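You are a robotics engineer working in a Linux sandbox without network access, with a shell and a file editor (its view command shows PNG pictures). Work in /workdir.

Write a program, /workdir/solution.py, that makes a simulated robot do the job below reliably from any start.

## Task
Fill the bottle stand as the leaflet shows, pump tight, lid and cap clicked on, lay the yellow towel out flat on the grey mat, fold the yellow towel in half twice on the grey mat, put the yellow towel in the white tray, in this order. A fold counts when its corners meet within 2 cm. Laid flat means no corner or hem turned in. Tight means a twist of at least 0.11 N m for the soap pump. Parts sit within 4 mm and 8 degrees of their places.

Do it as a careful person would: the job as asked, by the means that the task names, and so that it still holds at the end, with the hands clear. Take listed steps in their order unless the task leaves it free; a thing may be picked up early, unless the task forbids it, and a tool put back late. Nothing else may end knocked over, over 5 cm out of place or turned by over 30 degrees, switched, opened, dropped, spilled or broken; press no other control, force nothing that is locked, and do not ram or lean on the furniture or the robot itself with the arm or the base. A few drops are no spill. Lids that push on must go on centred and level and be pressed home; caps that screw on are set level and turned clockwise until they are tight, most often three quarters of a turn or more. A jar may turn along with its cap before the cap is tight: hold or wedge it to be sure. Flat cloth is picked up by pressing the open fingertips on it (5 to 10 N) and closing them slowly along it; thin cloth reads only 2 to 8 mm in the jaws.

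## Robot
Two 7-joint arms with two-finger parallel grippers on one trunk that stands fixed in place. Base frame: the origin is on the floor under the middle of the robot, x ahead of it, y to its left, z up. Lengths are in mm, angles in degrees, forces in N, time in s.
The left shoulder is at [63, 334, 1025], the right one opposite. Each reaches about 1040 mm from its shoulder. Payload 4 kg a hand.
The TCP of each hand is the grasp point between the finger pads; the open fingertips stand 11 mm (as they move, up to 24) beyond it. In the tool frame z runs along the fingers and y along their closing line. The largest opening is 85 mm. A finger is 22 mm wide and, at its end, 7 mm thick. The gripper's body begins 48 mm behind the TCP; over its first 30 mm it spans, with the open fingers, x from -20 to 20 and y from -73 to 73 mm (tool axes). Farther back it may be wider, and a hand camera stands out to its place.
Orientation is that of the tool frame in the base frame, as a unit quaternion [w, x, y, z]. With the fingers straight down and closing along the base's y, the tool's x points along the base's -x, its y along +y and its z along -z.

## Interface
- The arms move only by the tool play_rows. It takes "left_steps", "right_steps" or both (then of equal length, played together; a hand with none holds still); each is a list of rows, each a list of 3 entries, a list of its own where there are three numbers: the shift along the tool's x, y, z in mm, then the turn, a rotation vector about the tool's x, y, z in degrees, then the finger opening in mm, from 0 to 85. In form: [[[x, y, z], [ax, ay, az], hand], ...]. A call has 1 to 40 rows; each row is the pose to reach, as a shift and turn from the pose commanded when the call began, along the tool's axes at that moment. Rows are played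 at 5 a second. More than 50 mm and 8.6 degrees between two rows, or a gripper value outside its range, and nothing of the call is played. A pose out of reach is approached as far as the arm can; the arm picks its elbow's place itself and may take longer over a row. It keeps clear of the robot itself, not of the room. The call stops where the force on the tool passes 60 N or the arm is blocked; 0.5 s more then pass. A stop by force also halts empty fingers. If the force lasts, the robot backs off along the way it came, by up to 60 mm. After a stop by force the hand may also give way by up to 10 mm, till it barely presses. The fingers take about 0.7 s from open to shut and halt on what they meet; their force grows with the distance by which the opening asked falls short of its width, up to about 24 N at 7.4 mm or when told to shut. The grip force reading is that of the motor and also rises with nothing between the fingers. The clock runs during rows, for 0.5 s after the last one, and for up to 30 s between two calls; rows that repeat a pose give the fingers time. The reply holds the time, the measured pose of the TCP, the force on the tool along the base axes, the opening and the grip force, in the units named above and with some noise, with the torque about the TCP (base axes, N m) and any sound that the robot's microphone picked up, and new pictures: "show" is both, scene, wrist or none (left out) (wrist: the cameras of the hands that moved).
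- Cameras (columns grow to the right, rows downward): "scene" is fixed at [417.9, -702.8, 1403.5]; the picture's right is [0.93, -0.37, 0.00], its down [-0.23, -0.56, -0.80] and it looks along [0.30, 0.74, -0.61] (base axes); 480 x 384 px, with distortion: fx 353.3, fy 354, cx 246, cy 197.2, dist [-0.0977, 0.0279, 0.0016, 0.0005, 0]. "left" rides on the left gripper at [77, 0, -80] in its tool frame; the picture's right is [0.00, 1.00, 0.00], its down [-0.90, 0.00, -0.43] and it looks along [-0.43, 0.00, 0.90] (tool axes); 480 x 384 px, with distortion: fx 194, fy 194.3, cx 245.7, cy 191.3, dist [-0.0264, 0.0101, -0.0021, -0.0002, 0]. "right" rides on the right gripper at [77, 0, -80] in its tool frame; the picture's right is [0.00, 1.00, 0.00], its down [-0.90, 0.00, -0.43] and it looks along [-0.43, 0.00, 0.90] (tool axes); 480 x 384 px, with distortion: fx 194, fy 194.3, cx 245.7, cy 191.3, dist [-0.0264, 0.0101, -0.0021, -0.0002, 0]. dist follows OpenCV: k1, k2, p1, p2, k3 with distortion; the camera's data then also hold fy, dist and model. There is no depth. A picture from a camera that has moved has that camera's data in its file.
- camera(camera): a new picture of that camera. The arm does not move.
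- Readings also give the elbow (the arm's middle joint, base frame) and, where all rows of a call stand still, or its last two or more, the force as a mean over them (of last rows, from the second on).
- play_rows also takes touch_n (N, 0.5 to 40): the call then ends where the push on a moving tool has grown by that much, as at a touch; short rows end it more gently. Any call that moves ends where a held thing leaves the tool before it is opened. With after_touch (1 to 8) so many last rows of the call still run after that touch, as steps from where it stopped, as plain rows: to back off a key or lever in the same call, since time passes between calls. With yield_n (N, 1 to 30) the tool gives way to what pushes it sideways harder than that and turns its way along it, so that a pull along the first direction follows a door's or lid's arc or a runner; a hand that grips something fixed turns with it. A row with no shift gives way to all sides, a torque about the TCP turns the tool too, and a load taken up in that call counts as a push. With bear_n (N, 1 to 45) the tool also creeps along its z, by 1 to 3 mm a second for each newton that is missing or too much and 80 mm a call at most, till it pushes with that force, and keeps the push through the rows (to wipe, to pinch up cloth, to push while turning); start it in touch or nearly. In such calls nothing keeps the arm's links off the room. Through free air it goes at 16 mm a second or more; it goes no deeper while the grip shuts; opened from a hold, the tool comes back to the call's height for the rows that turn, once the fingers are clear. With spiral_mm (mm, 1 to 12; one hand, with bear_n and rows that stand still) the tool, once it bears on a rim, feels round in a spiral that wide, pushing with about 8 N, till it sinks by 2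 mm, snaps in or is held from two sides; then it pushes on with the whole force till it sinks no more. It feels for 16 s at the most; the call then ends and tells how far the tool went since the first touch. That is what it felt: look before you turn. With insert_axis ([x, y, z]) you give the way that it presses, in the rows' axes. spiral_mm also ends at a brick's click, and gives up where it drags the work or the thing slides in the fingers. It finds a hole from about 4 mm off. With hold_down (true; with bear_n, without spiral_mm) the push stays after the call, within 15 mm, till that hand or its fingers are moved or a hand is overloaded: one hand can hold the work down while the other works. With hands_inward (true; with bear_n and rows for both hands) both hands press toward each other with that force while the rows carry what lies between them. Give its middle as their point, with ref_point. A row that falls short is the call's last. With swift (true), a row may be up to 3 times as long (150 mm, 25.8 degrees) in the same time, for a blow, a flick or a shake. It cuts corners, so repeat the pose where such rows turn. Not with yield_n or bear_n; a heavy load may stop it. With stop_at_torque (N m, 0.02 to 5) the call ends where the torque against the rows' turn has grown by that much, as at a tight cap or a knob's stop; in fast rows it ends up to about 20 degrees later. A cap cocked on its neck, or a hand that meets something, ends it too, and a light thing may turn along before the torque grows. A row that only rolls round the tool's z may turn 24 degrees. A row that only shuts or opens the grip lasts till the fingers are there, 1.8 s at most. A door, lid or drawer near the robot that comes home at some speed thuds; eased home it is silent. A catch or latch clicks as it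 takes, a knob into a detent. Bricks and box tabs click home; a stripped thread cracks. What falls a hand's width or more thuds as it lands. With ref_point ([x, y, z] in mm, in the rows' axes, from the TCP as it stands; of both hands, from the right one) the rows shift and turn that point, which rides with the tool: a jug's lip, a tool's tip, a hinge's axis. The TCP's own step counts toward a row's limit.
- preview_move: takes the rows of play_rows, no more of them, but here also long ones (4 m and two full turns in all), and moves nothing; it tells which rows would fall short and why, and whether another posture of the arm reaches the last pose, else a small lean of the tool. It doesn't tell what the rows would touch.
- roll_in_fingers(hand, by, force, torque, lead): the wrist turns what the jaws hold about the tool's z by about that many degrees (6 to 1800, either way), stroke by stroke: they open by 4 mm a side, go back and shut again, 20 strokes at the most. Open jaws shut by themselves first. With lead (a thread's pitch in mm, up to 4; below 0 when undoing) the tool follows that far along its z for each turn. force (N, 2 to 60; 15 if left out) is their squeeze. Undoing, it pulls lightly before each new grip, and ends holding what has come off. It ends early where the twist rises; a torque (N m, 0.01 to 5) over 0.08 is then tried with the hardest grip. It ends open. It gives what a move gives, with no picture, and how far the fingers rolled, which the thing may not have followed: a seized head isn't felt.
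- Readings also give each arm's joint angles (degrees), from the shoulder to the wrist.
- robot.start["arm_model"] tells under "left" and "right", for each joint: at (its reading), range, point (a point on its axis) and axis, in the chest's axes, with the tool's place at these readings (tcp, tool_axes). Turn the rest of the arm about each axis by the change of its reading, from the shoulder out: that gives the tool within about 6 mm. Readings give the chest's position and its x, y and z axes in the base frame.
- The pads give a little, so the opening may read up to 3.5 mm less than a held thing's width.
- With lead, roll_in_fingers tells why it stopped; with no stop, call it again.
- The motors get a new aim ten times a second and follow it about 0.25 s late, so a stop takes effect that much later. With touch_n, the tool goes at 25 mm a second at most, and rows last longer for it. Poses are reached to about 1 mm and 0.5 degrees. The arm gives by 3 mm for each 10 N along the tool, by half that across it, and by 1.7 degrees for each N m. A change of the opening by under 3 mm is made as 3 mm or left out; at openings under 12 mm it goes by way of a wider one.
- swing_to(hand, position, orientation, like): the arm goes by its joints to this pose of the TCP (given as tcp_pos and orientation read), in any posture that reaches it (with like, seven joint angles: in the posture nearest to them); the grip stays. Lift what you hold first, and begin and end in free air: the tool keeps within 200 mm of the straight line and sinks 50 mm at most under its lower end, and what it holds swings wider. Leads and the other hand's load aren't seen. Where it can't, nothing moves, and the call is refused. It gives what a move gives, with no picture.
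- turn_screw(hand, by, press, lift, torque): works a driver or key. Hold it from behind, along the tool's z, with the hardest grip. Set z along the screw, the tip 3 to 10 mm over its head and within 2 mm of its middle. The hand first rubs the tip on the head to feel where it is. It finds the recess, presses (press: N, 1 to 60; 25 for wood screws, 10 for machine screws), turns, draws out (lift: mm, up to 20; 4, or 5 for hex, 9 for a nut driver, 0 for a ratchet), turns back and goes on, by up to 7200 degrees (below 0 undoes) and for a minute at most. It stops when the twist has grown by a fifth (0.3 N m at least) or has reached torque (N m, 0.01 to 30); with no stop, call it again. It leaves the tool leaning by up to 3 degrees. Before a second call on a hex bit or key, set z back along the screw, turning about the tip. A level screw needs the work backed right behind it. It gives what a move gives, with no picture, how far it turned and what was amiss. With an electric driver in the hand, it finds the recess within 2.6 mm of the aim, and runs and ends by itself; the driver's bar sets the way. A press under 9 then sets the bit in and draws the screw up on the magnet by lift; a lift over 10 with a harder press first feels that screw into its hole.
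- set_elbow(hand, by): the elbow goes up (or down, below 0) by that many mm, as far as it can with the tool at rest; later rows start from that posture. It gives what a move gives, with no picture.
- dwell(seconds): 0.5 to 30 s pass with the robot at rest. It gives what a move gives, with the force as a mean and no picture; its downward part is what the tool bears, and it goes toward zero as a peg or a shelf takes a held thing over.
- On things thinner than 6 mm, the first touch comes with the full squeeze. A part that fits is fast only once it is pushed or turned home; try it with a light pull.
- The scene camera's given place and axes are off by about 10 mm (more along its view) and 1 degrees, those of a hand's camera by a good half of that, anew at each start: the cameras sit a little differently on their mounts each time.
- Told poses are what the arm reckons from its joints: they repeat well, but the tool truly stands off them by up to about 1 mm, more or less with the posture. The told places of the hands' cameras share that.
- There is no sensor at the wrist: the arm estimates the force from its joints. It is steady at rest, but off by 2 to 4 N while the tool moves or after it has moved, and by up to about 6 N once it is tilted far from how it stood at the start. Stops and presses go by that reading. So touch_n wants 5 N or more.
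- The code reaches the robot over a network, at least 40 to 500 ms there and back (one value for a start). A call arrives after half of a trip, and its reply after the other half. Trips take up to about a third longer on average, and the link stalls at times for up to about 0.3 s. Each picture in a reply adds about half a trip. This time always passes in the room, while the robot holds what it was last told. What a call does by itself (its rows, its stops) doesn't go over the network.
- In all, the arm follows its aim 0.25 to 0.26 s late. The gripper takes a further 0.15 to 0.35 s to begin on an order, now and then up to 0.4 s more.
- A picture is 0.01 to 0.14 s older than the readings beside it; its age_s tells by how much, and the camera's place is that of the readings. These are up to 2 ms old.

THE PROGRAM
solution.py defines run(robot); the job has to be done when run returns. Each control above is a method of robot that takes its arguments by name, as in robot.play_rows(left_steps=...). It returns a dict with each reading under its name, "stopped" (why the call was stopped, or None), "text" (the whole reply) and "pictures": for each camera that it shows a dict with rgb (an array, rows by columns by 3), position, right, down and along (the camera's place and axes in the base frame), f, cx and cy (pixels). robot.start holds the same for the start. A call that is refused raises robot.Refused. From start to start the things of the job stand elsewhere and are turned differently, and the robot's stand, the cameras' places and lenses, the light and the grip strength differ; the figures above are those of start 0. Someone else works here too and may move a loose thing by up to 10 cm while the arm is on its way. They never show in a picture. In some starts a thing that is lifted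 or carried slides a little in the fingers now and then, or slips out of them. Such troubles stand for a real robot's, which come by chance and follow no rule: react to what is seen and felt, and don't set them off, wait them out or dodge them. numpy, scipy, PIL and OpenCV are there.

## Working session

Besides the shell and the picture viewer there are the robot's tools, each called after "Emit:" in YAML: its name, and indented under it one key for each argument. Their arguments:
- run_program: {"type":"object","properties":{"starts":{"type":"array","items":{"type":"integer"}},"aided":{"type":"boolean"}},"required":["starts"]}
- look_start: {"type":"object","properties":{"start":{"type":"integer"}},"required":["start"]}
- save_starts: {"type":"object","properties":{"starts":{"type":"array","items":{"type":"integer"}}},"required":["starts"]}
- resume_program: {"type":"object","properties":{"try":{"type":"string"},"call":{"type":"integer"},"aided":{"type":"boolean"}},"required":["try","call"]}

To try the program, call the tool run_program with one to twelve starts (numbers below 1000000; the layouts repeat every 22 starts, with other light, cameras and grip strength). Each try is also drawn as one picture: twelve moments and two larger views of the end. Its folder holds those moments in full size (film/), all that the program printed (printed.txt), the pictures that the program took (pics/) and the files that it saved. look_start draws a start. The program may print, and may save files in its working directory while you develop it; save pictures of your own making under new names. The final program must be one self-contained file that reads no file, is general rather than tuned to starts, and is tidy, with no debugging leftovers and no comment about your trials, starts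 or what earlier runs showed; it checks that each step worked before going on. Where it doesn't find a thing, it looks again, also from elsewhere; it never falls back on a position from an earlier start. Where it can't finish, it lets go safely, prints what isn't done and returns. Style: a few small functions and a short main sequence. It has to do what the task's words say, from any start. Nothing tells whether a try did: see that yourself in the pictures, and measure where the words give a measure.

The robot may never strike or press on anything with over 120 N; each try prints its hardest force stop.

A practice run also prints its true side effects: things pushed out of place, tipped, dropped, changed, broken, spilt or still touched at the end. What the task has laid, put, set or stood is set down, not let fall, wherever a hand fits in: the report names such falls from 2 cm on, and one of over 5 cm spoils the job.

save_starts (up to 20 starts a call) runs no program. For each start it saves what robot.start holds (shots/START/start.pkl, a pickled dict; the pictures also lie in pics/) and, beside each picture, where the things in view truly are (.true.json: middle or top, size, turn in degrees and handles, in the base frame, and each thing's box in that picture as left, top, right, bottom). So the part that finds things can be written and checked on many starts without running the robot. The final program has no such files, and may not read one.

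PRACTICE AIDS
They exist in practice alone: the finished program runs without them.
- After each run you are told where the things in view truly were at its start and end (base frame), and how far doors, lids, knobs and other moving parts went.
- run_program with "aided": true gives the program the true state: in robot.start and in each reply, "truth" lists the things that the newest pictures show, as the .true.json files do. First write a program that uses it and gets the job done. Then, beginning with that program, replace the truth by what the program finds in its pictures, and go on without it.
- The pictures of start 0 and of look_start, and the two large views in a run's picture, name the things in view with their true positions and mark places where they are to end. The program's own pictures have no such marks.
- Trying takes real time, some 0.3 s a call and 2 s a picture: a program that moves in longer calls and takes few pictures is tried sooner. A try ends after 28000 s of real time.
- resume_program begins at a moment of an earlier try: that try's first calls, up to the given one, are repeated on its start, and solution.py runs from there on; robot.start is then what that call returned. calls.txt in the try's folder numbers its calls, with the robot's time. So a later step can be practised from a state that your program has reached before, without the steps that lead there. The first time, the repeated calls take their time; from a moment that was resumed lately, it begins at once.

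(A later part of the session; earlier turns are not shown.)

```bash
cd /workdir; cat dev/m_stand.py dev/x8.py dev/devlog.py; cat tools/lg.sh
```

```text
# ---------------------------------------------------------------- the bottle stand

STANDING = [3, 3, 0.01, 0.01, 0.01, 5]
LOOSE = [3, 3, 3, 4, 4, 4]
SPARE, RUN_IN = 16.0, 36.0
STROKE, NOZZLE_PLAY = 70.0, 26.0


def make_things():
    """The stand, its parts and the pump's holder. Labels, slots and nozzle point along -x."""
    nozzle = np.concatenate([block([-x], (-4.3, 4.3), (38.5 - 0.19 * x, 43.5 - 0.19 * x)) for x in np.linspace(5, 33.7, 6)])
    return (Thing("bottle stand", [(block((-35.8, 35.8), (-101, 101), (0, 26)), WOOD)], sides=2),
            Thing("soap bottle", [(block((-25.8, 25.8), (-25.8, 25.8), (0, 88.5)), PINK), (drum((11.8, 88.5), (11.8, 103)), PINK)],
                  [(68, 14, 52)], label=(66, 42, 62), sides=4),
            Thing("freshener jar", [(drum((26.7, 0), (26.7, 45.5)), GREEN), (drum((21.2, 45.5), (21.2, 54.3)), GREEN)],
                  [(36, 9, 53)], label=(86, 24, 40)),
            Thing("gargle bottle", [(drum((20.6, 0), (20.6, 59.5), (11, 68.5)), DARK), (drum((13.7, 76), (13.7, 87.3)), WHITE)],
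                  [(50, 12, 41)], label=(120, 27, 53)),
            Thing("dosing cap", [(drum((16.6, 0), (16.5, 24)), BLUE)], [(14, 8, 34)]),
            Thing("vented lid", [(drum((26.2, 0), (26.6, 18)), WHITE)], [(11, 7, 53)]),
            Thing("soap pump", [(drum((15.5, 0), (15.5, 18)), WHITE), (drum((11, 34), (11, 44)), WHITE), (nozzle, WHITE),
                                (drum((4.5, 18), (4.5, 34), step=45), WHITE),
                                (drum(*((2.5, z) for z in np.linspace(-77, 0, 8)), step=45), WHITE)],
                  [(12, 6, 31), (-22, 6, 5), (-42, 6, 5)], sides=1),
            Thing("pump holder", [(drum((29, 0), (29, 8)), STEEL), (drum((11, 8), (11, 102)), STEEL)]))


def turn_to_label(bottle, views, others):
    """Turns a bottle's model about its axis till its label lies where the views show it."""
    span, low, high = bottle.label
    side, azimuths = bottle.solids[0], np.arange(0, 360, 2)
    outward = np.array([toward(a) for a in azimuths])
    reach = outward @ side.normals.T / np.where(abs(side.normals[:, 2]) < 0.1, -side.offsets, np.inf)
    normals = side.normals[reach.argmax(1)] @ bottle.R.T
    points = bottle.place(outward / reach.max(1)[:, None] + np.linspace(low, high, 7)[:, None, None] * UP)
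    votes = weights = 0.0
    for view in views:
        weight = np.clip((unit(view.position - points) * normals).sum(-1) - 0.12, 0, 1) ** 2 * view.shows(points, others)
        votes, weights = votes + (weight * (1.3 - 2.0 * side.colour(view.colours(points)))).sum(0), weights + weight.sum(0)
    turns = np.arange(0, 360, 90 if bottle.sides else 2) + 0.0
    covered = abs(wrap(azimuths - 180 - turns[:, None])) < span / 2
    bottle.R = bottle.R @ turn(turns[(covered @ (votes / (weights + 0.05))).argmax()] * UP)


def turn_to_slots(lid, views):
    """Turns the lid's model till its slots lie on the dark stripes."""
    along, across = np.meshgrid(np.linspace(-12, 12, 9), np.arange(-10.5, 11, 3.5))
    stripes = np.stack([along, across, np.full_like(along, 18)], -1)
    turns = [lid.R @ turn(azimuth * UP) for azimuth in range(0, 180, 2)]
    lid.R = max(turns, key=lambda R: sum(view.colours(lid.p + stripes @ R.T).mean((1, 2)) @ [3, -4, 3, -4, 3, -4, 3] for view in views))


def grasps(part):
    """Ways to hold a part as it rests: place and axes of the tool in the part's axes, width, and which grip it is."""
    if part.upright():
        ways = [aim(azimuth, tilt) for azimuth in range(0, 360, 90 if part.sides == 4 else 15) for tilt in (0, 10, 20, 32, -10, -20, -32)]
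    elif abs(part.R[2, 2]) < 0.4:
        azimuth = wrap(heading(part.R[2]))
        azimuth -= wrap(azimuth, 90) if part.sides == 4 else 0
        ways = [aim(azimuth + 90 + 90 * side, side * tilt) for side in (1, -1) for tilt in (45, 52, 60, 68, 80, 90, 100, 115, 130)]
    else:
        raise Trouble(f"the {part.name} lies upside down")
    own = part.moved(np.zeros(3), np.eye(3)).points()
    for (number, (height, depth, width)), R in product(enumerate(part.grips[:1] if part.upright() else part.grips), ways):
        p = height * UP - (tip_length(width) - depth) * R[:, 2]
        if Body(finger_solids(width + 6), p, R).gap(own) > 1:
            yield p, R, width, number


def gap_between(first, second):
    return min(first.gap(second.points()), second.gap(first.points()))


class Bench:
    """The bottle stand, the things about it and the hand that works there."""

    def __init__(self, mat):
        self.mat, self.hand, self.hold, self.seats = mat, None, None, {}
        self.things = self.stand, self.soap, self.jar, self.gargle, self.cap, self.lid, self.pump, self.holder = make_things()

    @property
    def table(self):
        return self.mat.p[2] - MAT_THICKNESS

    def others(self, *left_out):
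        return [thing for thing in self.things if thing.p is not None and thing not in left_out]

    def obstacles(self, *left_out):
        """The other things, and the leaflet that leans back behind the stand."""
        leaflet = Solid(np.r_[block((88, 400), (-230, 230), [0]), block((230, 400), (-230, 230), [260])])
        return self.others(*left_out) + [Body([leaflet], self.stand.p, self.stand.R)]

    def look(self, target, azimuth, aside, above):
        return look(self.hand, target, self.hand.bearing(target) + azimuth, aside, above, self.table + HEADROOM + 10)

    # Seeing

    def confirm(self, thing, views, least=0.3):
        """Fits a thing near where it was; tells whether it is there."""
        p, R = thing.p, thing.R
        spread = STANDING if thing.R[2, 2] > 0.9999 and thing is not self.pump else LOOSE
        seen = fit(thing, views, spread, self.others(thing))[0]
        log('CONFIRM', thing.name, f'{seen:.2f}', thing.p - p, turn_of(thing.R @ R.T))
        if seen < least or norm(thing.p - p) > 12:
            thing.p, thing.R = p, R
            return False
        return True

    def search(self, thing, views):
        """Finds a thing anew, standing or lying."""
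        middle = self.mat.p if self.stand.p is None else self.stand.at(-110, 0)
        grid = frame(middle, 0).grid(*((640, 5.0) if self.stand.p is None else (400, 4.0)))
        choices = [(thing.rests(self.table), STANDING), (thing.rests(self.table + 5, lying=True), LOOSE)][:2 if thing.grips else 1]
        if thing is self.pump:
            choices = [choices[1], (thing.rests(self.table + 10), [3, 3, 3, 1, 1, 8])]
        best = 0.25, None, thing.R
        for rests, spread in choices:
            seen = find(thing, views, grid, rests, [] if thing is self.stand else self.obstacles(thing, self.holder), spread)
            best = max(best, (seen, thing.p, thing.R), key=lambda found: found[0])
            if seen > 0.45:
                break
        seen, thing.p, thing.R = best
        if thing.p is not None and thing.p[2] < self.table + 1 and abs(self.mat.local(thing.p)[:2]).max() < MAT_SIZE / 2:
            thing.p = at_height(thing.p, self.mat.p[2])
        log('SEARCH', thing.name, f'{seen:.2f}', thing.p, thing.R[:, 0] * 100, thing.R[:, 2] * 100)
        if thing is self.stand and thing.p is not None:
            face_away(thing, 180)

    def survey(self):
        """Finds all things, looking from more places while one is missing."""
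        views, middle = [], self.stand.at(-110, 40)
        for places in ([(0, 0, 0, 70, 370), (0, 0, 60, 180, 290), (0, 0, -60, 180, 290)],
                       [(0, 160, 0, 40, 300), (0, -160, 0, 40, 300), (80, 0, 0, 20, 300)]):
            views += [self.look(middle + self.stand.R @ (ahead, left, 0), *way) for ahead, left, *way in places]
            before = self.stand.moved(self.stand.p, self.stand.R)
            for thing in self.things:
                if self.stand.p is None:
                    raise Trouble("the bottle stand is not to be seen")
                if thing in self.seats:
                    thing.p = self.stand.place(before.local(thing.p))
                elif thing is self.holder and self.pump not in self.seats and self.pump.p is not None and self.pump.upright():
                    thing.p = at_height(self.pump.p, self.table)
                elif thing.p is None or not self.confirm(thing, views):
                    self.search(thing, views)
            if len(self.others()) == len(self.things):
                return

    def inspect(self, part):
        """Takes a close look at a part from both sides, and finds its front."""
        for _ in range(3):
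            if part.p is not None:
                views = [self.look(part.points().mean(0), side, 150, 210) for side in (-100, 100)]
                if self.confirm(part, views):
                    if part.label:
                        turn_to_label(part, views, self.others(part))
                    if part is self.lid:
                        turn_to_slots(part, views)
                    return
            self.survey()
        raise Trouble(f"the {part.name} is not to be seen")

    # Planning

    def rate(self, p, R, opening, rise, obstacles):
        """How well the hand gets to a pose from above: 1 is with ease, under 0 not at all."""
        ease = -1 if abs(R[2, 1]) > 0.15 else min(self.hand.ease(q, R, 25) for q in (p, p + rise * UP))
        if ease <= 0:
            return -1.0
        points = hand_points(p, R, opening)
        column = np.concatenate([points - back * R[:, 2] + up * UP for back, up in ((0, 0), (18, 0), (RUN_IN, 0), (RUN_IN, 25), (RUN_IN, 55))])
        column = column[column[:, 2] < max(points[:, 2].min() + 1, self.table + HEADROOM)]
        gap = min(body.gap(column) for body in obstacles)
        return min(0.8, 2 * ease, (gap - 1) / 7, (points[:, 2].min() - self.table - 1) / 1.5) - 0.002 * angle_between(R[:, 2], -UP)

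    def rates(self, part, holds, p, R, rise):
        obstacles = [body for body in self.obstacles(part) if body.gap(p) < 200] + [part.moved(p, R)]
        return np.array([self.rate(p + R @ place, R @ axes, width + SPARE, rise, obstacles) for place, axes, width, _ in holds])

    def stopovers(self, part, R):
        """Poses on the mat, clear of other things and at a handy distance, in which a part rests as it does with these axes."""
        places = self.mat.grid(110, 22).reshape(-1, 3)
        near = [min(other.gap(place + 20 * UP) for other in self.others(part)) for place in places]
        place = places[np.argmin(abs(norm((places - self.hand.shoulder)[:, :2]) - 570) + 5 * np.maximum(0, 150 - np.array(near))
                                 + 0.3 * norm(places - self.stand.p))]
        for azimuth in range(0, 360, 30):
            axes = turn(azimuth * UP) @ (np.eye(3) if R[2, 2] > 0.9 else R)
            shape = part.moved(np.zeros(3), axes).points()
            yield place - at_height(shape.mean(0), shape[:, 2].min()), axes

    def plan(self, part, p, turns, entry):
        """A grasp that takes a part to its seat, or else to a handier pose on the mat: grasp, place, axes, and which."""
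        holds = list(grasps(part))
        now = self.rates(part, holds, part.p, part.R, 30)
        usable = np.array([number == 0 and (part is not self.pump or not part.moved(np.zeros(3), np.eye(3)).hides(
            place + axes @ self.hand.camera, np.array([-83 * UP]), 0.0)[0]) for place, axes, _, number in holds])
        seated = np.array([np.where(usable, self.rates(part, holds, p + 5 * UP, R, entry + 5), -1) for R in turns])
        direct = np.minimum(now, seated)
        which, hold = np.unravel_index(direct.argmax(), direct.shape)
        best = direct.max(), holds[hold], p, turns[which], True
        if best[0] < 0.35:
            for place, R in self.stopovers(part, part.R):
                there = self.rates(part, holds, place, R, 30)
                score = min(np.minimum(now, there).max(), np.minimum(there, seated).max()) - 0.2
                if score > best[0] and not (part is self.pump and part.upright()):
                    best = score, holds[np.minimum(now, there).argmax()], place, R, False
        log('PLAN', part.name, f'{best[0]:.2f} direct {direct.max():.2f} now {now.max():.2f} seat {seated.max():.2f}', best[4], best[1][3],
            'pick', part.R @ best[1][1][:, 0] * 100, part.R @ best[1][1][:, 2] * 100, 'put', best[3] @ best[1][1][:, 0] * 100, best[3] @ best[1][1][:, 2] * 100)
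        if best[0] < -0.15:
            raise Trouble(f"there is no way to take hold of the {part.name}")
        return best[1:]

    # Handling

    def follow_hand(self, part):
        p, R = self.hand.pose()
        part.p, part.R = p + R @ self.hold[0], R @ self.hold[1]

    def note_hold(self, part):
        p, R = self.hand.pose()
        self.hold = (part.p - p) @ R, R.T @ part.R

    def tool_for(self, part, p, R):
        """The pose to command so that the held part gets to this one."""
        self.follow_hand(part)
        change = R @ part.R.T
        return p + change @ (self.hand.p - part.p), change @ self.hand.R

    def pick(self, part, grasp):
        hand, rig, (place, axes, width, _) = self.hand, self.hand.rig, grasp
        p, R = part.place(place), part.R @ axes
        start = p - RUN_IN * R[:, 2]
        over = start + max(0, part.points()[:, 2].max() + 12 - hand_points(start, R, width + SPARE)[:, 2].min()) * UP
        rig.travel({hand: (over, hand.within_reach(over, R), 85)}, self.table + HEADROOM + 30)
        before = part.p, part.R
        if not self.confirm(part, [photograph(hand)]):
            raise Trouble(f"the {part.name} has moved")
        if part.upright() and not part.sides:
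            part.R = before[1]
        p, R = part.place(place), part.R @ axes
        start = p - RUN_IN * R[:, 2]
        rig.follow({hand: [(q, hand.within_reach(q, R), width + SPARE) for q in (over, over, at_height(start, over[2]), start)]}, step=15)
        rig.go(hand, start, R)
        if rig.feel(hand, p, 8.0) > 3:
            raise Trouble(f"the fingers met something at the {part.name}")
        rig.go(hand, opening=0)
        log('GRIP', part.name, hand.read('width'), hand.read('grip_force'), hand.read('ft_force'), hand.pose()[0] - p)
        if abs(hand.read("width") - width + 1.5) > 4:
            raise Trouble(f"the fingers missed the {part.name}")
        self.note_hold(part)

    def carry(self, part, p, R):
        """Takes the held part to a pose, no higher than it must go to clear the other things."""
        hand, obstacles = self.hand, self.obstacles(part)
        goal = self.tool_for(part, p, R)
        for height in max(hand.p[2] + 20, goal[0][2]) + np.arange(0, 200, 12):
            at = hand.line((at_height(hand.p, height), hand.R), (at_height(goal[0], height), goal[1]))[0]
            for place, axes in map(at, np.linspace(0, 1, 20)):
                axes = hand.within_reach(place, axes)
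                load, points = part.moved(place + axes @ self.hold[0], axes @ self.hold[1]), hand_points(place, axes, hand.read("width"))
                if (min(load.points()[:, 2].min(), points[:, 2].min()) < self.table + 14
                        or any(min(body.gap(points), gap_between(body, load)) < 9 for body in obstacles)):
                    break
            else:
                break
        hand.rig.travel({hand: (*goal, None)}, height, swift=False)
        self.follow_hand(part)

    def sight_hold(self, part, base=None):
        """Sees how the part sits in the fingers, and where its base is."""
        self.follow_hand(part)
        view, before = photograph(self.hand), (part.p, part.R)
        seen = fit(part, [view], [1.5, 1.5, 1.5, 0.5, 0.5, 0.5], (), (8, 4, 2))[0]
        log('HOLD', part.name, f'{seen:.2f}', part.p - before[0], turn_of(part.R @ before[1].T))
        if seen < 0.25:
            raise Trouble(f"the {part.name} has shifted in the fingers")
        self.note_hold(part)
        if base and not self.confirm(base, [view], 0.2):
            raise Trouble(f"the {base.name} has moved")

    def let_go(self):
        hand, self.hold = self.hand, None
        hand.rig.go(hand, opening=min(85, hand.read("width") + SPARE))
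        clear = hand.p - RUN_IN * hand.R[:, 2]
        way = chain([hand.p, clear, at_height(clear, max(clear[2] + 20, self.table + HEADROOM + 30))], 4)
        hand.rig.follow({hand: [(p, hand.within_reach(p, hand.R), None) for p in way]})

    def set_down(self, part, p, R):
        """Puts the held part on a free place."""
        self.carry(part, p + 12 * UP, R)
        self.sight_hold(part)
        self.hand.rig.go(self.hand, *self.tool_for(part, p + 10 * UP, R))
        self.hand.rig.feel(self.hand, self.hand.p - 14 * UP)
        self.follow_hand(part)
        part.p, part.R = at_height(part.p, p[2]), R
        self.let_go()

    def insert(self, part, base, offset, R, entry, slack):
        """Lowers the held part into or onto its base, till it is within the slack of its seat."""
        hand, rig = self.hand, self.hand.rig
        self.carry(part, base.place(offset) + (entry + 10) * UP, R)
        for _ in range(3):
            self.sight_hold(part, base)
            rig.go(hand, *self.tool_for(part, base.place(offset) + (entry + 5) * UP, R))
            rig.go(hand, *self.tool_for(part, base.place(offset) + (entry + 4) * UP, R))
            rig.feel(hand, hand.p - (entry + 9) * UP)
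            self.follow_hand(part)
            log('INSERT', part.name, base.local(part.p) - offset, turn_of(part.R @ R.T), hand.read('ft_force'))
            if part.p[2] > base.place(offset)[2] + slack:
                rig.press(hand, 10, spiral_mm=4)
                self.follow_hand(part)
                log('SPIRAL', part.name, base.local(part.p) - offset, hand.read('ft_force'))
            if part.p[2] < base.place(offset)[2] + slack:
                return
            rig.go(hand, at_height(hand.p, hand.p[2] + base.place(offset)[2] + entry + 10 - part.p[2]), step=10)
        raise Trouble(f"the {part.name} does not go home")

    def park(self, part, rested):
        """Frees the hand after a mishap; a part that it still holds is put down as it rested before."""
        if self.hold and self.hand.read("width") > 2:
            if part is self.pump and rested[2, 2] > 0.9:
                self.insert(part, self.holder, 88 * UP, rested, 92, 8)
            else:
                hold = [(-self.hold[0] @ self.hold[1], self.hold[1].T, self.hand.read("width"), 0)]
                return self.set_down(part, *max(self.stopovers(part, rested), key=lambda pose: self.rates(part, hold, *pose, 30)[0]))
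        self.let_go()

    def bring(self, part, base, offset, turns, entry, slack):
        """Fetches a part, by way of the mat if need be, and holds it on its seat."""
        for _ in range(7):
            self.inspect(part)
            rested = part.R
            grasp, p, R, direct = self.plan(part, base.place(offset), [self.stand.R @ turn(a * UP) for a in turns], entry)
            try:
                self.pick(part, grasp)
                if direct:
                    return self.insert(part, base, np.array(offset, float), R, entry, slack)
                self.set_down(part, p, R)
            except Trouble as trouble:
                print(f"Trying again: {trouble}.")
                log('TROUBLE', trouble)
                self.park(part, rested)
                self.survey()
        raise Trouble(f"the {part.name} does not get to its place")

    def stroke(self, torque):
        """Turns the pump's collar clockwise by one stroke, with the fingers clear of the nozzle; tells whether it got tight."""
        hand, rig, pump = self.hand, self.hand.rig, self.pump
        bearing, (height, depth, width) = hand.bearing(pump.p), pump.grips[0]

        def pose(azimuth, tilt):
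            R = aim(bearing + azimuth, tilt)
            return pump.at(0, 0, height) - (tip_length(width) - depth - 2) * R[:, 2], R

        tilt = max(range(0, 36, 6), key=lambda t: min(0.3, *(hand.ease(*pose(a, t)) for a in (-STROKE, 0, STROKE))))
        first = min(STROKE, STROKE + 2 * NOZZLE_PLAY - (STROKE + NOZZLE_PLAY + bearing - heading(pump.R[:, 0])) % 180)
        p, R = pose(first, tilt)
        if norm(hand.p - p) > 45:
            rig.travel({hand: (p + 50 * UP, hand.within_reach(p + 50 * UP, R), 85)}, self.table + HEADROOM + 30)
            rig.follow({hand: [(q, hand.within_reach(q, R), None) for q in np.linspace(p + 40 * UP, p, 4)]})
        else:
            rig.follow({hand: [(*pose(a, tilt), 85) for a in np.linspace(wrap(heading(hand.R[:, 0]) - bearing), first, 8)]})
        rig.go(hand, p, R)
        self.confirm(pump, [photograph(hand)])
        rig.go(hand, *pose(first, tilt))
        rig.go(hand, opening=0)
        log('STROKE', tilt, first, 'z', pump.p[2] - self.soap.p[2], 'nozzle', wrap(heading(pump.R[:, 0])), hand.read('width'), hand.read('ft_force'), hand.read('torque').tolist())
        start = hand.R
        stop = rig.play({hand: [(*pose(a, tilt), 0) for a in np.arange(first, -STROKE, -4.0)]}, bear_n=6,
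                        insert_axis=(-UP @ hand.R).tolist(), stop_at_torque=torque)
        turned = turn_of(hand.R @ start.T)[2]
        pump.R = turn(turned * UP) @ pump.R
        log('TURNED', turned, stop, hand.read('ft_force'), hand.read('torque').tolist(), hand.pose()[0] - p)
        rig.go(hand, opening=85)
        return stop

def run(robot):
    robot = Spy(robot); rig = robot.rig = Rig(robot)
    try: job(robot, rig)
    except Exception: log(traceback.format_exc())

def job(robot, rig):
    for h in rig.hands: rig.swing(h, *h.rest)
    mat = find_mat(rig); B = Bench(mat)
    B.hand = hand = min(rig.hands, key=lambda h: norm(h.shoulder - mat.at(0, 320)))
    views = calibrate(hand, mat); log('MAT', mat.p, heading(mat.R[:, 0]), hand.mount.round(2).tolist(), hand.gain.round(2).tolist())
    B.search(B.stand, [View(v, hand) if False else v for v in views])
    B.survey()
    def show(part):
        v = B.look(part.p + 30 * UP, 0, 170, 220); B.confirm(part, [v]); report(robot, B, 'placed', [part, B.stand])
    for part, y in ((B.jar, -3), (B.gargle, -69), (B.soap, 65)):
        B.bring(part, B.stand, (0, y, 5), [0], 21, 6); B.let_go(); B.seats[part] = 1; show(part)
    B.bring(B.pump, B.soap, (0, 0, 89), range(0, 360, 15), 91, 9); B.let_go(); B.seats[B.pump] = 1; show(B.pump)
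    for k in range(9):
        if B.stroke(0.2): break
    B.let_go(); B.seats[B.pump] = 1; show(B.pump)
    for part, base, z, entry, turns in ((B.lid, B.jar, 42, 12.5, [0, 180]), (B.cap, B.gargle, 67, 20.5, range(0, 360, 90))):
        B.bring(part, base, (0, 0, z), turns, entry, 8)
        rig.press(hand, 22, 8); B.follow_hand(part); log('PRESSED', base.local(part.p), hand.read('ft_force'))
        R = hand.R; B.let_go(); show(part)
        top = part.at(0, 0, part.local(part.points())[:, 2].max()) - tip_length(0) * R[:, 2]
        rig.travel({hand: (top + 10 * UP, R, 0)}, 925); rig.feel(hand, top - 10 * UP); z0 = hand.pose()[0][2]
        rig.press(hand, 35, 8); log('TOP', z0 - top[2], hand.pose()[0][2] - top[2], hand.read('ft_force')); B.let_go(); show(part)


# ---- development aids
import os, time, pickle, json, re, traceback
START = int(re.search(r'start(\d+)', os.getcwd()).group(1)) if re.search(r'start(\d+)', os.getcwd()) else -1
_LOG = open('log.txt', 'a') if START >= 0 else None
np.set_printoptions(precision=1, suppress=True, linewidth=200)
def log(*a):
    print(*[round(float(x), 2) if isinstance(x, (float, np.floating)) else x for x in a], file=_LOG, flush=True)
class Spy:
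    def __init__(s, robot):
        s._r = robot; s.start = robot.start; s.Refused = robot.Refused; s.n = 0; s.t0 = time.time(); s.last = robot.start; s.truth = robot.start.get('truth'); s.T = {}; s.rig = None
        s.note(s.truth)
    def note(s, truth):
        for t in truth or []: s.T.setdefault(t['name'], {}).update(t)
    def __getattr__(s, name):
        def call(**kw):
            try:
                r = getattr(s._r, name)(**kw)
            except s.Refused as e:
                log('REFUSED', name, e); raise
            s.n += 1
            if 'time_s' in r: s.last = r
            if r.get('truth') is not None: s.truth = r['truth']; s.note(s.truth)
            hs = [h for h in ('left', 'right') if h + '_steps' in kw or kw.get('hand') == h]
            o = {k: (v if not isinstance(v, list) else np.round(v, 2).tolist()) for k, v in kw.items() if not k.endswith('_steps')}
            msg = f"#{s.n} t={r.get('time_s')} rt={time.time()-s.t0:.0f} {name} {o}"
            if 'time_s' in r:
                for h in hs:
                    msg += f" | {h[0]} n={len(kw.get(h+'_steps',[]))} p={r[h+'_tcp_pos']} w={r[h+'_width']} gf={r[h+'_grip_force']} F={r[h+'_ft_force']} Tz={r[h+'_torque'][2]} q={np.round(r[h+'_joint angles']).astype(int).tolist()}"
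            extra = [l for l in r['text'].split('\n') if not re.match(r'(left_|right_|chest|time_s|taken|left joints allow|right joints allow)', l)]
            log(msg, *(['>>', *extra] if extra else []))
            for cam, pic in r['pictures'].items():
                os.makedirs('v', exist_ok=True)
                h = getattr(s.rig, cam, None)
                pickle.dump({'cam': cam, 'pic': pic, 'state': {k: v for k, v in s.last.items() if k not in ('pictures', 'arm_model', 'truth')}, 'truth': r.get('truth'),
                             'mount': h and h.mount, 'gain': h and h.gain}, open(f'v/{s.n:03d}_{cam}.pkl', 'wb'))
            return r
        return call
    def thing(s, name, key='centre'):
        return next((t for t in s.truth if t['name'] == name and key in t), None)
def report(robot, bench, tag, things=None):
    for t in things or bench.things:
        k = robot.T.get(t.name)
        if k is None or t.p is None: log('TRUTH', tag, t.name, 'missing', t.p, k); continue
        q = t.local(t.points()); c = t.place((q.min(0) + q.max(0)) / 2)
        log('TRUTH', tag, t.name, 'err', c - k['centre'], 'yaw', wrap(heading(t.R[:, 0]) - k['yaw'] - 90), 'true', k['centre'], k['yaw'], k['tilt'])
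# lg.sh run start [pattern-from] : non-call lines and stops
f=/workdir/runs/$1_start$2/log.txt
grep -vE '^#.*camera|^#[^>]*$' $f | sed -E 's/^(#[0-9]+ t=[0-9.]+).*>>/\1 >>/; s/; the commanded pose.*//; s/stopped in row/row/' | sed -n "/${3:-.}/,\$p" | grep -vE "${4:-^SEARCH|^TRUTH survey}" | cut -c1-${5:-200}
```

```bash
cd /workdir; sh tools/lg.sh 015 4 PLAN "" 220 | tail -75
```

```text
CONFIRM gargle bottle 0.67 [-0.2 -0.3  0. ] [-0.   0.   8.4]
PLAN gargle bottle 0.80 direct 0.80 now 0.80 seat 0.80 True 0 pick [-95.7  29.1  -0. ] [   0.    0. -100.] put [70.9 70.5  0. ] [   0.    0. -100.]
CONFIRM gargle bottle 0.69 [ 0.1  0.3 -0. ] [-0.  -0.  -2.1]
GRIP gargle bottle 41.6 21.6 [-0.2 -0.3  2. ] [ 0.3 -0.3 -0.3]
HOLD gargle bottle 0.46 [3.4 4.  1.9] [ 2.2 -1.4 -0. ]
CONFIRM bottle stand 0.52 [ 0.  -0.6  0. ] [-0.  -0.   0.1]
#55 t=137.7 >> row 3 (left hand): the force on the tool changed by as much as was asked
INSERT gargle bottle [-0.3 -0.3 22.5] [ 0.1  0.2 -0.5] [0.5 0.4 2.8]
#56 t=146.6 >> the left tool went since the first touch: [3.5, 4.0, -18.8] row 4 (left hand): it sank and bears again, or is held from two sides
SPIRAL gargle bottle [4.1 4.1 3.7] [ 0.  -1.   1.3]
CONFIRM gargle bottle 0.75 [-5.1 -4.1 -0. ] [ -0.   -0.  -10.8]
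TRUTH placed gargle bottle err [-1.3 -0.5  1.6] yaw 102.67 true [760.0, 343.0, 790.0] 156.0 0
TRUTH placed bottle stand err [ 0.2 -1.1 -0.7] yaw -0.06 true [760.0, 413.0, 753.0] -90.0 0
CONFIRM soap bottle 0.85 [-0.6  0.3  0. ] [-0.  -0.   0.7]
PLAN soap bottle 0.78 direct 0.78 now 0.80 seat 0.78 True 0 pick [98.5 -1.9 17.4] [ 17.4  -0.3 -98.5] put [98.5 -0.1 17.4] [ 17.4  -0.  -98.5]
CONFIRM soap bottle 0.85 [-0.5 -0.1  0. ] [-0.  -0.  -0.4]
GRIP soap bottle 52.0 21.9 [ 1.  -0.5  1.5] [-0.4 -0.1 -0.8]
HOLD soap bottle 0.59 [-0.8 -0.8 -2.6] [ 0.  -0.8 -0.1]
CONFIRM bottle stand 0.67 [-0.4  0.7  0. ] [-0.  -0.  -0.2]
#75 t=185.1 >> row 4 (left hand): the force on the tool changed by as much as was asked
INSERT soap bottle [-0.4  0.3 16.6] [ 0.1 -0.2  0. ] [-0.1  0.3  0.1]
#76 t=188.8 >> the left tool went since the first touch: [-0.5, 0.0, -18.5] row 4 (left hand): it sank and bears again, or is held from two sides
SPIRAL soap bottle [-0.7  0.4 -1.4] [-0.3 -1.4  1.1]
CONFIRM soap bottle 0.98 [4.9 0.2 0. ] [-0.   0.  -0.5]
TRUTH placed soap bottle err [ 4.1  0.3 -2.5] yaw -1.11 true [760.0, 478.0, 797.0] -90.0 0
TRUTH placed bottle stand err [-0.1 -0.4 -0.7] yaw -0.28 true [760.0, 413.0, 753.0] -90.0 0
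CONFIRM soap pump 0.69 [ 0.1 -0.2 -0.7] [-0.6 -0.5  0.4]
PLAN soap pump 0.78 direct 0.78 now 0.80 seat 0.78 True 0 pick [ 98.8  -0.1 -15.8] [-15.8   0.1 -98.7] put [-95.   26.  -17.4] [ 16.8  -4.6 -98.5]
CONFIRM soap pump 0.81 [-1.7 -0.2 -0.1] [-0.3  2.2 10.3]
GRIP soap pump 30.8 21.7 [0.5 0.  1. ] [-0.3  0.1  0.4]
HOLD soap pump 0.44 [-2.2  1.5  2.5] [-1.1  0.1 -0. ]
CONFIRM soap bottle 0.82 [-1.2 -0.1  0. ] [-0.   0.   0.4]
#95 t=236.3 >> row 18 (left hand): the force on the tool changed by as much as was asked
INSERT soap pump [ 0.7  0.1 16.5] [ 0.  -0.2  0.1] [-0.8 -0.8  2.8]
#96 t=253.8 >> the left tool went since the first touch: [1.6, 0.0, -1.2]
SPIRAL soap pump [ 2.2 -0.1 15.2] [0.2 1.1 7.6]
HOLD soap pump 0.55 [-0.8 -0.6  1.9] [ 2.   4.8 -0. ]
CONFIRM soap bottle 0.85 [-1.   0.2  0. ] [-0.  0.  0.]
#101 t=264.0 >> row 17 (left hand): the force on the tool changed by as much as was asked
INSERT soap pump [-0.3  0.5 17.6] [ 0.1  0.1 -0. ] [-0.2 -0.7  3.6]
#102 t=281.2 >> the left tool went since the first touch: [-2.6, 2.4, -9.1] row 4 (left hand): it sank and bears again, or is held from two sides
SPIRAL soap pump [-3.   2.1  8.4] [ 0.  -1.8  2.1]
CONFIRM soap pump 0.81 [ 1.7 -2.9  0.6] [ 2.  -2.9 -2.8]
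TRUTH placed soap pump err [2.3 0.1 0.6] yaw 7.08 true [765.0, 471.0, 824.0] 35.0 0
TRUTH placed bottle stand err [-0.1 -0.4 -0.7] yaw -0.28 true [760.0, 413.0, 753.0] -90.0 0
CONFIRM soap pump 0.49 [-6.3  2.5 -2.4] [  0.5   8.5 -14. ]
STROKE 12 -33.42 z 95.57 nozzle 117.89 30.8 [ 1.4 -0.7  1.7] [0.35, 0.26, -0.05]
#113 t=303.3 >> row 3 (left hand): the torque grew by the amount asked
TURNED -2.49 row 3 (left hand): the torque grew by the amount asked
CONFIRM soap pump 0.81 [ 7.3 -2.4  0.7] [-0.8 -8.  14.3]
TRUTH placed soap pump err [ 3.   0.9 -1.1] yaw 6.97 true [765.0, 470.0, 824.0] 33.0 0
TRUTH placed bottle stand err [-0.1 -0.4 -0.7] yaw -0.28 true [760.0, 413.0, 753.0] -90.0 0
#121 t=324.9 >> left hand out of reach, approached as far as the arm can: row 9 (row 9: joint 7 at its end (1 is at the shoulder); short by 27.0 mm and 13.0 degrees)
Traceback (most recent call last):
  File "solution.py", line 1087, in run
    try: job(robot, rig)
         ~~~^^^^^^^^^^^^
  File "solution.py", line 1106, in job
    B.bring(part, base, (0, 0, z), turns, entry, 8)
    ~~~~~~~^^^^^^^^^^^^^^^^^^^^^^^^^^^^^^^^^^^^^^^^
  File "solution.py", line 992, in bring
    self.inspect(part)
    ~~~~~~~~~~~~^^^^^^
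  File "solution.py", line 814, in inspect
    views = [self.look(part.points().mean(0), side, 150, 210) for side in (-100, 100)]
             ~~~~~~~~~^^^^^^^^^^^^^^^^^^^^^^^^^^^^^^^^^^^^^^^
  File "solution.py", line 756, in look
    return look(self.hand, target, self.hand.bearing(target) + azimuth, aside, above, self.table + HEADROOM + 10)
  File "solution.py", line 544, in look
    hand.rig.travel({hand: (p, R, 85)}, floor + 20)
    ~~~~~~~~~~~~~~~^^^^^^^^^^^^^^^^^^^^^^^^^^^^^^^^
  File "solution.py", line 337, in travel
    raise Trouble(f"a move stopped: {stop}")
<run_path>.Trouble: a move stopped: out of reach
```

```bash
cd /workdir; sh tools/lg.sh 015 18 PLAN "" 220 | tail -50
```

```text
HOLD freshener jar 0.65 [ 1.7 -1.1  0.4] [-1.2  1.  -0. ]
CONFIRM bottle stand 0.73 [ 0.8 -0.4  0. ] [-0.  0.  0.]
#50 t=116.3 >> row 6 (right hand): the force on the tool changed by as much as was asked
INSERT freshener jar [ 0.  -0.1  2.3] [-0.1 -0.1  0.1] [0.1 0.1 0.6]
CONFIRM freshener jar 0.72 [-1.8  0.7 -0. ] [-0.  -0.   1.2]
TRUTH placed freshener jar err [1.7 0.3 1.5] yaw -1.68 true [756.0, -319.0, 773.0] -132.0 0
TRUTH placed bottle stand err [ 2.8 -1.3  0. ] yaw 0.1 true [759.0, -316.0, 753.0] -135.0 0
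CONFIRM gargle bottle 0.71 [-0.7  1.1  0. ] [-0.  -0.  25.6]
PLAN gargle bottle 0.80 direct 0.80 now 0.80 seat 0.80 True 0 pick [ 98.4 -17.8   0. ] [   0.   -0. -100.] put [100.    0.2  -0. ] [  -0.    0. -100.]
CONFIRM gargle bottle 0.70 [ 1.1 -1.1 -0. ] [ 0.  -0.  20.6]
GRIP gargle bottle 41.5 37.3 [ 0.2  0.7 -0.6] [0.3 0.1 0.5]
#65 t=147.2 >> row 7 (right hand): the held thing left the tool
TROUBLE a move stopped: row 7 (right hand): the held thing left the tool
HOLD gargle bottle 0.00 [0. 0. 0.] [0. 0. 0.]
Traceback (most recent call last):
  File "solution.py", line 998, in bring
    return self.insert(part, base, np.array(offset, float), R, entry, slack)
           ~~~~~~~~~~~^^^^^^^^^^^^^^^^^^^^^^^^^^^^^^^^^^^^^^^^^^^^^^^^^^^^^^
  File "solution.py", line 962, in insert
    self.carry(part, base.place(offset) + (entry + 10) * UP, R)
    ~~~~~~~~~~^^^^^^^^^^^^^^^^^^^^^^^^^^^^^^^^^^^^^^^^^^^^^^^^^
  File "solution.py", line 927, in carry
    hand.rig.travel({hand: (*goal, None)}, height, swift=False)
    ~~~~~~~~~~~~~~~^^^^^^^^^^^^^^^^^^^^^^^^^^^^^^^^^^^^^^^^^^^^
  File "solution.py", line 337, in travel
    raise Trouble(f"a move stopped: {stop}")
<run_path>.Trouble: a move stopped: row 7 (right hand): the held thing left the tool

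During handling of the above exception, another exception occurred:

Traceback (most recent call last):
  File "solution.py", line 1087, in run
    try: job(robot, rig)
         ~~~^^^^^^^^^^^^
  File "solution.py", line 1100, in job
    B.bring(part, B.stand, (0, y, 5), [0], 21, 6); B.let_go(); B.seats[part] = 1; show(part)
    ~~~~~~~^^^^^^^^^^^^^^^^^^^^^^^^^^^^^^^^^^^^^^
  File "solution.py", line 1003, in bring
    self.park(part, rested)
    ~~~~~~~~~^^^^^^^^^^^^^^
  File "solution.py", line 986, in park
    return self.set_down(part, *max(self.stopovers(part, rested), key=lambda pose: self.rates(part, hold, *pose, 30)[0]))
           ~~~~~~~~~~~~~^^^^^^^^^^^^^^^^^^^^^^^^^^^^^^^^^^^^^^^^^^^^^^^^^^^^^^^^^^^^^^^^^^^^^^^^^^^^^^^^^^^^^^^^^^^^^^^^^
  File "solution.py", line 952, in set_down
    self.sight_hold(part)
    ~~~~~~~~~~~~~~~^^^^^^
  File "solution.py", line 937, in sight_hold
    raise Trouble(f"the {part.name} has shifted in the fingers")
<run_path>.Trouble: the gargle bottle has shifted in the fingers
```

```bash
cd /workdir; sh tools/lg.sh 015 13 PLAN "" 200 | cut -c1-190 | head -90; ls runs/015_start13 runs/015_start13/v | head -100 | tr '\n' ' '
```

```text
PLAN freshener jar 0.78 direct 0.78 now 0.80 seat 0.78 True 0 pick [-57.3  80.1 -17.4] [ 10.1 -14.1 -98.5] put [-25.5  95.1 -17.4] [  4.5 -16.8 -98.5]
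CONFIRM freshener jar 0.87 [-0.3 -0.1 -0. ] [-0.  -0.  -4.7]
GRIP freshener jar 53.7 21.9 [0.9 0.4 0.2] [-0.5 -0.   1.3]
HOLD freshener jar 0.88 [ 0.2 -0.9 -0.5] [ 0.1  0.  -0. ]
CONFIRM bottle stand 0.88 [-1.5 -1.7  0. ] [ 0. -0. -0.]
#36 t=82.5 >> row 6 (left hand): the force on the tool changed by as much as was asked
INSERT freshener jar [-0.5  0.3  0.5] [ 0.   0.  -0.5] [-0.5  0.   3.2]
CONFIRM freshener jar 0.86 [2.  0.6 0. ] [ 0.   0.  -0.2]
TRUTH placed freshener jar err [ 2.6  0.8 -0.1] yaw 3.41 true [760.0, 411.0, 773.0] -94.0 0
TRUTH placed bottle stand err [1.1 0.9 0.3] yaw 0.01 true [760.0, 413.0, 753.0] -90.0 0
CONFIRM gargle bottle 0.70 [-0.3 -0.1 -0. ] [-0.  -0.   2.6]
PLAN gargle bottle 0.80 direct 0.80 now 0.80 seat 0.80 True 0 pick [84.6 53.4  0. ] [   0.    0. -100.] put [70.7 70.7  0. ] [   0.    0. -100.]
CONFIRM gargle bottle 0.77 [ 0.3 -1.1 -0. ] [ 0.  -0.  -0.1]
GRIP gargle bottle 41.6 21.8 [-0.3 -0.7  2.5] [ 0.2 -0.7 -0.6]
HOLD gargle bottle 0.35 [ 4.6  2.8 -0.2] [ 3.7 -1.6 -0. ]
CONFIRM bottle stand 0.79 [0.1 0.1 0. ] [ 0.  -0.   0.2]
#55 t=118.6 >> row 3 (left hand): the force on the tool changed by as much as was asked
INSERT gargle bottle [ 0.1 -0.1 20.3] [0.1 0.1 0.1] [ 3.  -0.3  0.6]
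#56 t=128.0 >> the left tool went since the first touch: [-0.2, 3.3, -19.1] row 4 (left hand): it sank and bears again, or is held from two sides
SPIRAL gargle bottle [0.4 2.2 1.2] [ 1.1 -0.5  2.8]
CONFIRM gargle bottle 0.65 [ 0.1 -1.2 -2.9] [1.2 0.6 0.2]
TRUTH placed gargle bottle err [ 4.   1.  -2.7] yaw -22.98 true [758.0, 345.0, 790.0] -66.0 0
TRUTH placed bottle stand err [2.2 1.  0.3] yaw 1.2 true [759.0, 413.0, 753.0] -91.0 0
CONFIRM soap bottle 0.72 [-0.8 -0.2 -0. ] [-0.  -0.   0.7]
PLAN soap bottle 0.76 direct 0.76 now 0.78 seat 0.78 True 0 pick [ 90.2 -26.5  34.2] [ 32.8  -9.6 -94. ] put [-0.3 94.  34.2] [ -0.1  34.2 -94. ]
CONFIRM soap bottle 0.77 [ 0.  -0.8  0. ] [ 0.   0.  -0.3]
GRIP soap bottle 52.1 21.7 [2.  0.8 0. ] [ 0.4 -0.4 -0.7]
HOLD soap bottle 0.84 [ 0.4  0.6 -0.1] [1.5 0.1 0. ]
CONFIRM bottle stand 0.87 [ 0.  -1.2  0. ] [ 0.   0.  -0.3]
#75 t=165.5 >> row 6 (left hand): the force on the tool changed by as much as was asked
INSERT soap bottle [-0.2  0.8  2. ] [-0.  -0.1 -0.1] [-0.1 -0.4 -0.5]
CONFIRM soap bottle 0.92 [ 0.3  0.1 -0. ] [0.  0.  0.4]
TRUTH placed soap bottle err [1.3 0.8 1.8] yaw 0.51 true [760.0, 478.0, 797.0] -90.0 0
TRUTH placed bottle stand err [ 2.2 -0.1  0.3] yaw 0.9 true [759.0, 413.0, 753.0] -91.0 0
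CONFIRM soap pump 0.73 [-0.9 -0.7  0.8] [ 1.2  5.2 -0. ]
PLAN soap pump 0.59 direct 0.59 now 0.76 seat 0.60 True 0 pick [-30.3 -80.8  50.5] [-17.8 -47.3 -86.3] put [-46.7  17.9 -86.6] [ 80.9 -31.  -50. ]
CONFIRM soap pump 0.87 [-0.6 -0.4  0.6] [13.6 32.3  0.4]
#87 t=194.1 >> left hand out of reach, approached as far as the arm can: row 2 (row 2: joint 4 at its end (1 is at the shoulder); short by 0.0 mm and 7.0 degrees)
TROUBLE a move stopped: out of reach
CONFIRM bottle stand 0.56 [-0.3  2.9 -0. ] [ 0.  -0.  -0.2]
CONFIRM dosing cap 0.90 [ 0.  -0.4 -0. ] [-0.  -0.   0.3]
CONFIRM vented lid 0.77 [-0.  -0.2 -0. ] [0.  0.  0.4]
CONFIRM soap pump 0.77 [ 1.3  0.8 -1.3] [ -6.5 -12.5  -0.4]
CONFIRM pump holder 0.70 [-0.1  0.  -0. ] [ 0.  -0.   2.2]
CONFIRM soap pump 0.70 [-0.7 -0.2  0.6] [ -6.5 -17.2   0.4]
PLAN soap pump 0.55 direct 0.55 now 0.75 seat 0.60 True 0 pick [-32.4 -86.5  38.4] [-13.5 -35.9 -92.3] put [-34.3  15.1 -92.7] [ 84.8 -37.5 -37.5]
CONFIRM soap pump 0.82 [ 0.1  0.5 -4.8] [ 7.8 11.3  0.4]
GRIP soap pump 30.8 21.9 [ 3.3 -2.8  5.7] [ 0.2 -0.2  2.2]
HOLD soap pump 0.12 [-7.4 -2.3 -0.6] [ 6.2 -0.   0. ]
TROUBLE the soap pump has shifted in the fingers
HOLD soap pump 0.84 [-1.  -0.7  4.7] [-3.6  0.  -0.4]
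#113 t=259.8 >> row 3 (left hand): the force on the tool changed by as much as was asked
CONFIRM bottle stand 0.56 [ 0.3 -0.2 -0. ] [ 0.   0.  -0.1]
CONFIRM dosing cap 0.90 [ 0.2 -0.2 -0. ] [ 0.  -0.   0.9]
CONFIRM vented lid 0.81 [ 0.2 -0.3 -0. ] [ 0.   0.  13.8]
CONFIRM soap pump 0.66 [5.1 3.1 1.2] [-8.2 -2.4  0.2]
CONFIRM pump holder 0.72 [ 0.5 -0.4 -0. ] [ 0.  -0.   3.7]
CONFIRM soap pump 0.78 [-1.3 -0.9  0.7] [ 1.5  7.1 -1.1]
PLAN soap pump 0.60 direct 0.60 now 0.80 seat 0.60 True 0 pick [ 35.1  92.5 -14.8] [ -5.3 -13.8 -98.9] put [ -0.  -0. 100.] [ 89.9 -43.8  -0. ]
CONFIRM soap pump 0.65 [0.3 0.9 1.1] [ -3.6 -13.7   1.7]
GRIP soap pump 30.8 22.2 [1.5 0.2 0.7] [-0.   0.6  0.8]
HOLD soap pump 0.31 [ 1.7 -2.5  3.2] [ 1.5  0.  -0. ]
CONFIRM soap bottle 0.00 [0. 0. 0.] [0. 0. 0.]
TROUBLE the soap bottle has moved
HOLD soap pump 0.86 [-0.5 -5.5  1.4] [  2.1 -11.9   3.1]
#137 t=313.7 >> row 3 (left hand): the force on the tool changed by as much as was asked
CONFIRM bottle stand 0.53 [-0.3 -0.4  0. ] [ 0.  0. -0.]
CONFIRM dosing cap 0.87 [-0.1 -0.2 -0. ] [0.  0.  2.1]
CONFIRM vented lid 0.80 [-0.1 -0.4 -0. ] [0.  0.  5.5]
CONFIRM soap pump 0.82 [-8.7 -3.2 -4.2] [ 12.  -23.1  -2.8]
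CONFIRM pump holder 0.72 [-0.3 -0.3  0. ] [-0.  -0.  23.3]
CONFIRM soap pump 0.79 [-0.8  0.7  1.3] [-2.4 21.7 -0. ]
PLAN soap pump 0.60 direct 0.60 now 0.80 seat 0.60 True 0 pick [-7.8 99.7  0.3] [  -0.     0.3 -100. ] put [ -0.  -0. 100.] [ 91.8 -39.7  -0. ]
CONFIRM soap pump 0.73 [-0.  -0.4 -0.2] [ 0.8 -9.2 -0.2]
GRIP soap pump 30.8 21.9 [0.1 1.6 3.1] [0.1 0.2 0. ]
HOLD soap pump 0.32 [-7.5  2.6  8.4] [ 0.5 -0.1 -0.1]
CONFIRM soap bottle 0.00 [0. 0. 0.] [0. 0. 0.]
TROUBLE the soap bottle has moved
HOLD soap pump 0.52 [-0.1 -4.6 -4.4] [  3.7 -11.1   0. ]
#161 t=369.3 >> row 3 (left hand): the force on the tool changed by as much as was asked
CONFIRM bottle stand 0.54 [ 0.3  0.5 -0. ] [ 0.  -0.   0.2]
CONFIRM dosing cap 0.90 [ 0.1  0.3 -0. ] [-0.   0.   0.5]
CONFIRM vented lid 0.79 [ 0.1  0.5 -0. ] [ 0.  0. 20.]
CONFIRM soap pump 0.78 [-5.5 -5.2 -1.7] [  1.8 -21.9  -2. ]
CONFIRM pump holder 0.76 [0.4 0.3 0. ] [-0.  -0.   6.9]
CONFIRM soap pump 0.78 [-1.2 -0.   1.8] [-1.8 21.3 -0.1]
PLAN soap pump 0.60 direct 0.60 now 0.80 seat 0.60 True 0 pick [-4.4 99.9 -0.6] [   0.    -0.6 -100. ] put [ -0.  -0. 100.] [ 92.3 -38.4  -0. ]
CONFIRM soap pump 0.73 [ 0.1 -0.4 -0.1] [  1.  -18.4  -0.1]
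GRIP soap pump 30.8 21.5 [0.5 0.9 2.2] [ 0.6 -0.3 -0.2]
HOLD soap pump 0.33 [-6.6  1.1  7.6] [ 1.2 -0.  -0.1]
runs/015_start13: calls.txt film film.png log.txt pics printed.txt solution.py v  runs/015_start13/v: 004_left.pkl 006_left.pkl 008_left.pkl 010_left.pkl 012_left.pkl 017_left.pkl 019_left.pkl 021_left.pkl 023_left.pkl 025_left.pkl 027_left.pkl 033_left.pkl 040_left.pkl 042_left.pkl 044_left.pkl 046_left.pkl 052_left.pkl 060_left.pkl 062_left.pkl 064_left.pkl 066_left.pkl 072_left.pkl 079_left.pkl 081_left.pkl 083_left.pkl 085_left.pkl 091_left.pkl 093_left.pkl 095_left.pkl 097_left.pkl 099_left.pkl 101_left.pkl 108_left.pkl 111_left.pkl 117_left.pkl 119_left.pkl 121_left.pkl 123_left.pkl 125_left.pkl 127_left.pkl 133_left.pkl 135_left.pkl 141_left.pkl 143_left.pkl 145_left.pkl 147_left.pkl 149_left.pkl 151_left.pkl 157_left.pkl 159_left.pkl 165_left.pkl 167_left.pkl 169_left.pkl 171_left.pkl 173_left.pkl 175_left.pkl 181_left.pkl 183_left.pkl 189_left.pkl 191_left.pkl 193_left.pkl 195_left.pkl 197_left.pkl 199_left.pkl 205_left.pkl 207_left.pkl 213_left.pkl 215_left.pkl 217_left.pkl 219_left.pkl 221_left.pkl 223_left.pkl 229_left.pkl 231_left.pkl 237_left.pkl 239_left.pkl 241_left.pkl 
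```

```bash
cd /workdir; cat tools/vm.py dev/lib.py; R=runs/015_start13/v; python3 tools/vm.py /tmp/a.png 3 1.2 $R/042_left.pkl $R/044_left.pkl $R/046_left.pkl $R/052_left.pkl $R/060_left.pkl $R/083_left.pkl $R/085_left.pkl $R/108_left.pkl $R/133_left.pkl
```

```text
import sys,cv2,numpy as np,pickle,glob
# usage: vm.py out cols scale files(.pkl)...
out,cols,sc=sys.argv[1],int(sys.argv[2]),float(sys.argv[3]); ims=[]
for f in sys.argv[4:]:
    if f.endswith('.pkl'): im=np.ascontiguousarray(pickle.load(open(f,'rb'))['pic']['rgb'][...,::-1])
    else: im=cv2.imread(f)
    im=cv2.resize(im,None,fx=sc,fy=sc,interpolation=cv2.INTER_CUBIC if sc>1 else cv2.INTER_AREA)
    p=f.split('/'); cv2.putText(im,(p[1].split('start')[-1]+':' if p[0]=='runs' else '')+p[-1][:-4],(3,12),0,0.45,(0,255,255),1)
    ims.append(im)
H=max(i.shape[0] for i in ims); W=max(i.shape[1] for i in ims)
ims=[cv2.copyMakeBorder(i,0,H-i.shape[0],0,W-i.shape[1],0) for i in ims]
while len(ims)%cols: ims.append(np.zeros_like(ims[0]))
cv2.imwrite(out,np.vstack([np.hstack(ims[r:r+cols]) for r in range(0,len(ims),cols)]))
import glob, json, pickle, sys, os, types
import numpy as np
from scipy.spatial.transform import Rotation
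def load(*mods):
    ns = {}
    exec(compile(''.join(open(f'/workdir/dev/m_{m}.py').read() for m in mods), 'sol', 'exec'), ns)
    np.set_printoptions(precision=1, suppress=True, linewidth=200)
    return ns
def shot(n):
    s = pickle.load(open(f'/workdir/shots/{n}/start.pkl', 'rb'))
    T = {}
    for cam in ('scene', 'left', 'right'):
        for t in json.load(open(f'/workdir/shots/{n}/pics/000_{cam}.true.json'))['things']:
            T.setdefault(t['name'], {}).update(t)
    return s, T
def pics(run):
    out = {}
    for l in open(f'/workdir/runs/{run}/log.txt'):
        if l.startswith('PIC'):
            _, n, cam, tag = l.rstrip().split(' ', 3)
            out[cam, tag] = f'/workdir/runs/{run}/v/{int(n):03d}_{cam}.pkl'
    return out
def pk(f): return pickle.load(open(f, 'rb'))
class FakeHand:
    def __init__(s, name, state, mount=np.zeros(6), gain=np.ones(3)): s.name, s.state, s.mount, s.gain = name, state, mount, gain
    def read(s, w): return np.array(s.state[f'{s.name}_{w}'], float)
    def pose(s): return s.read('tcp_pos'), Rotation.from_quat(np.roll(s.read('orientation'), -1)).as_matrix()
def view_of(ns, f, mount=np.zeros(6), gain=np.ones(3)):
    d = pk(f); v = ns['View'](d['pic'], None if d['cam'] == 'scene' else FakeHand(d['cam'], d['state'], mount, gain)); v.truth = d['truth']; v.file = f
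    return v
```

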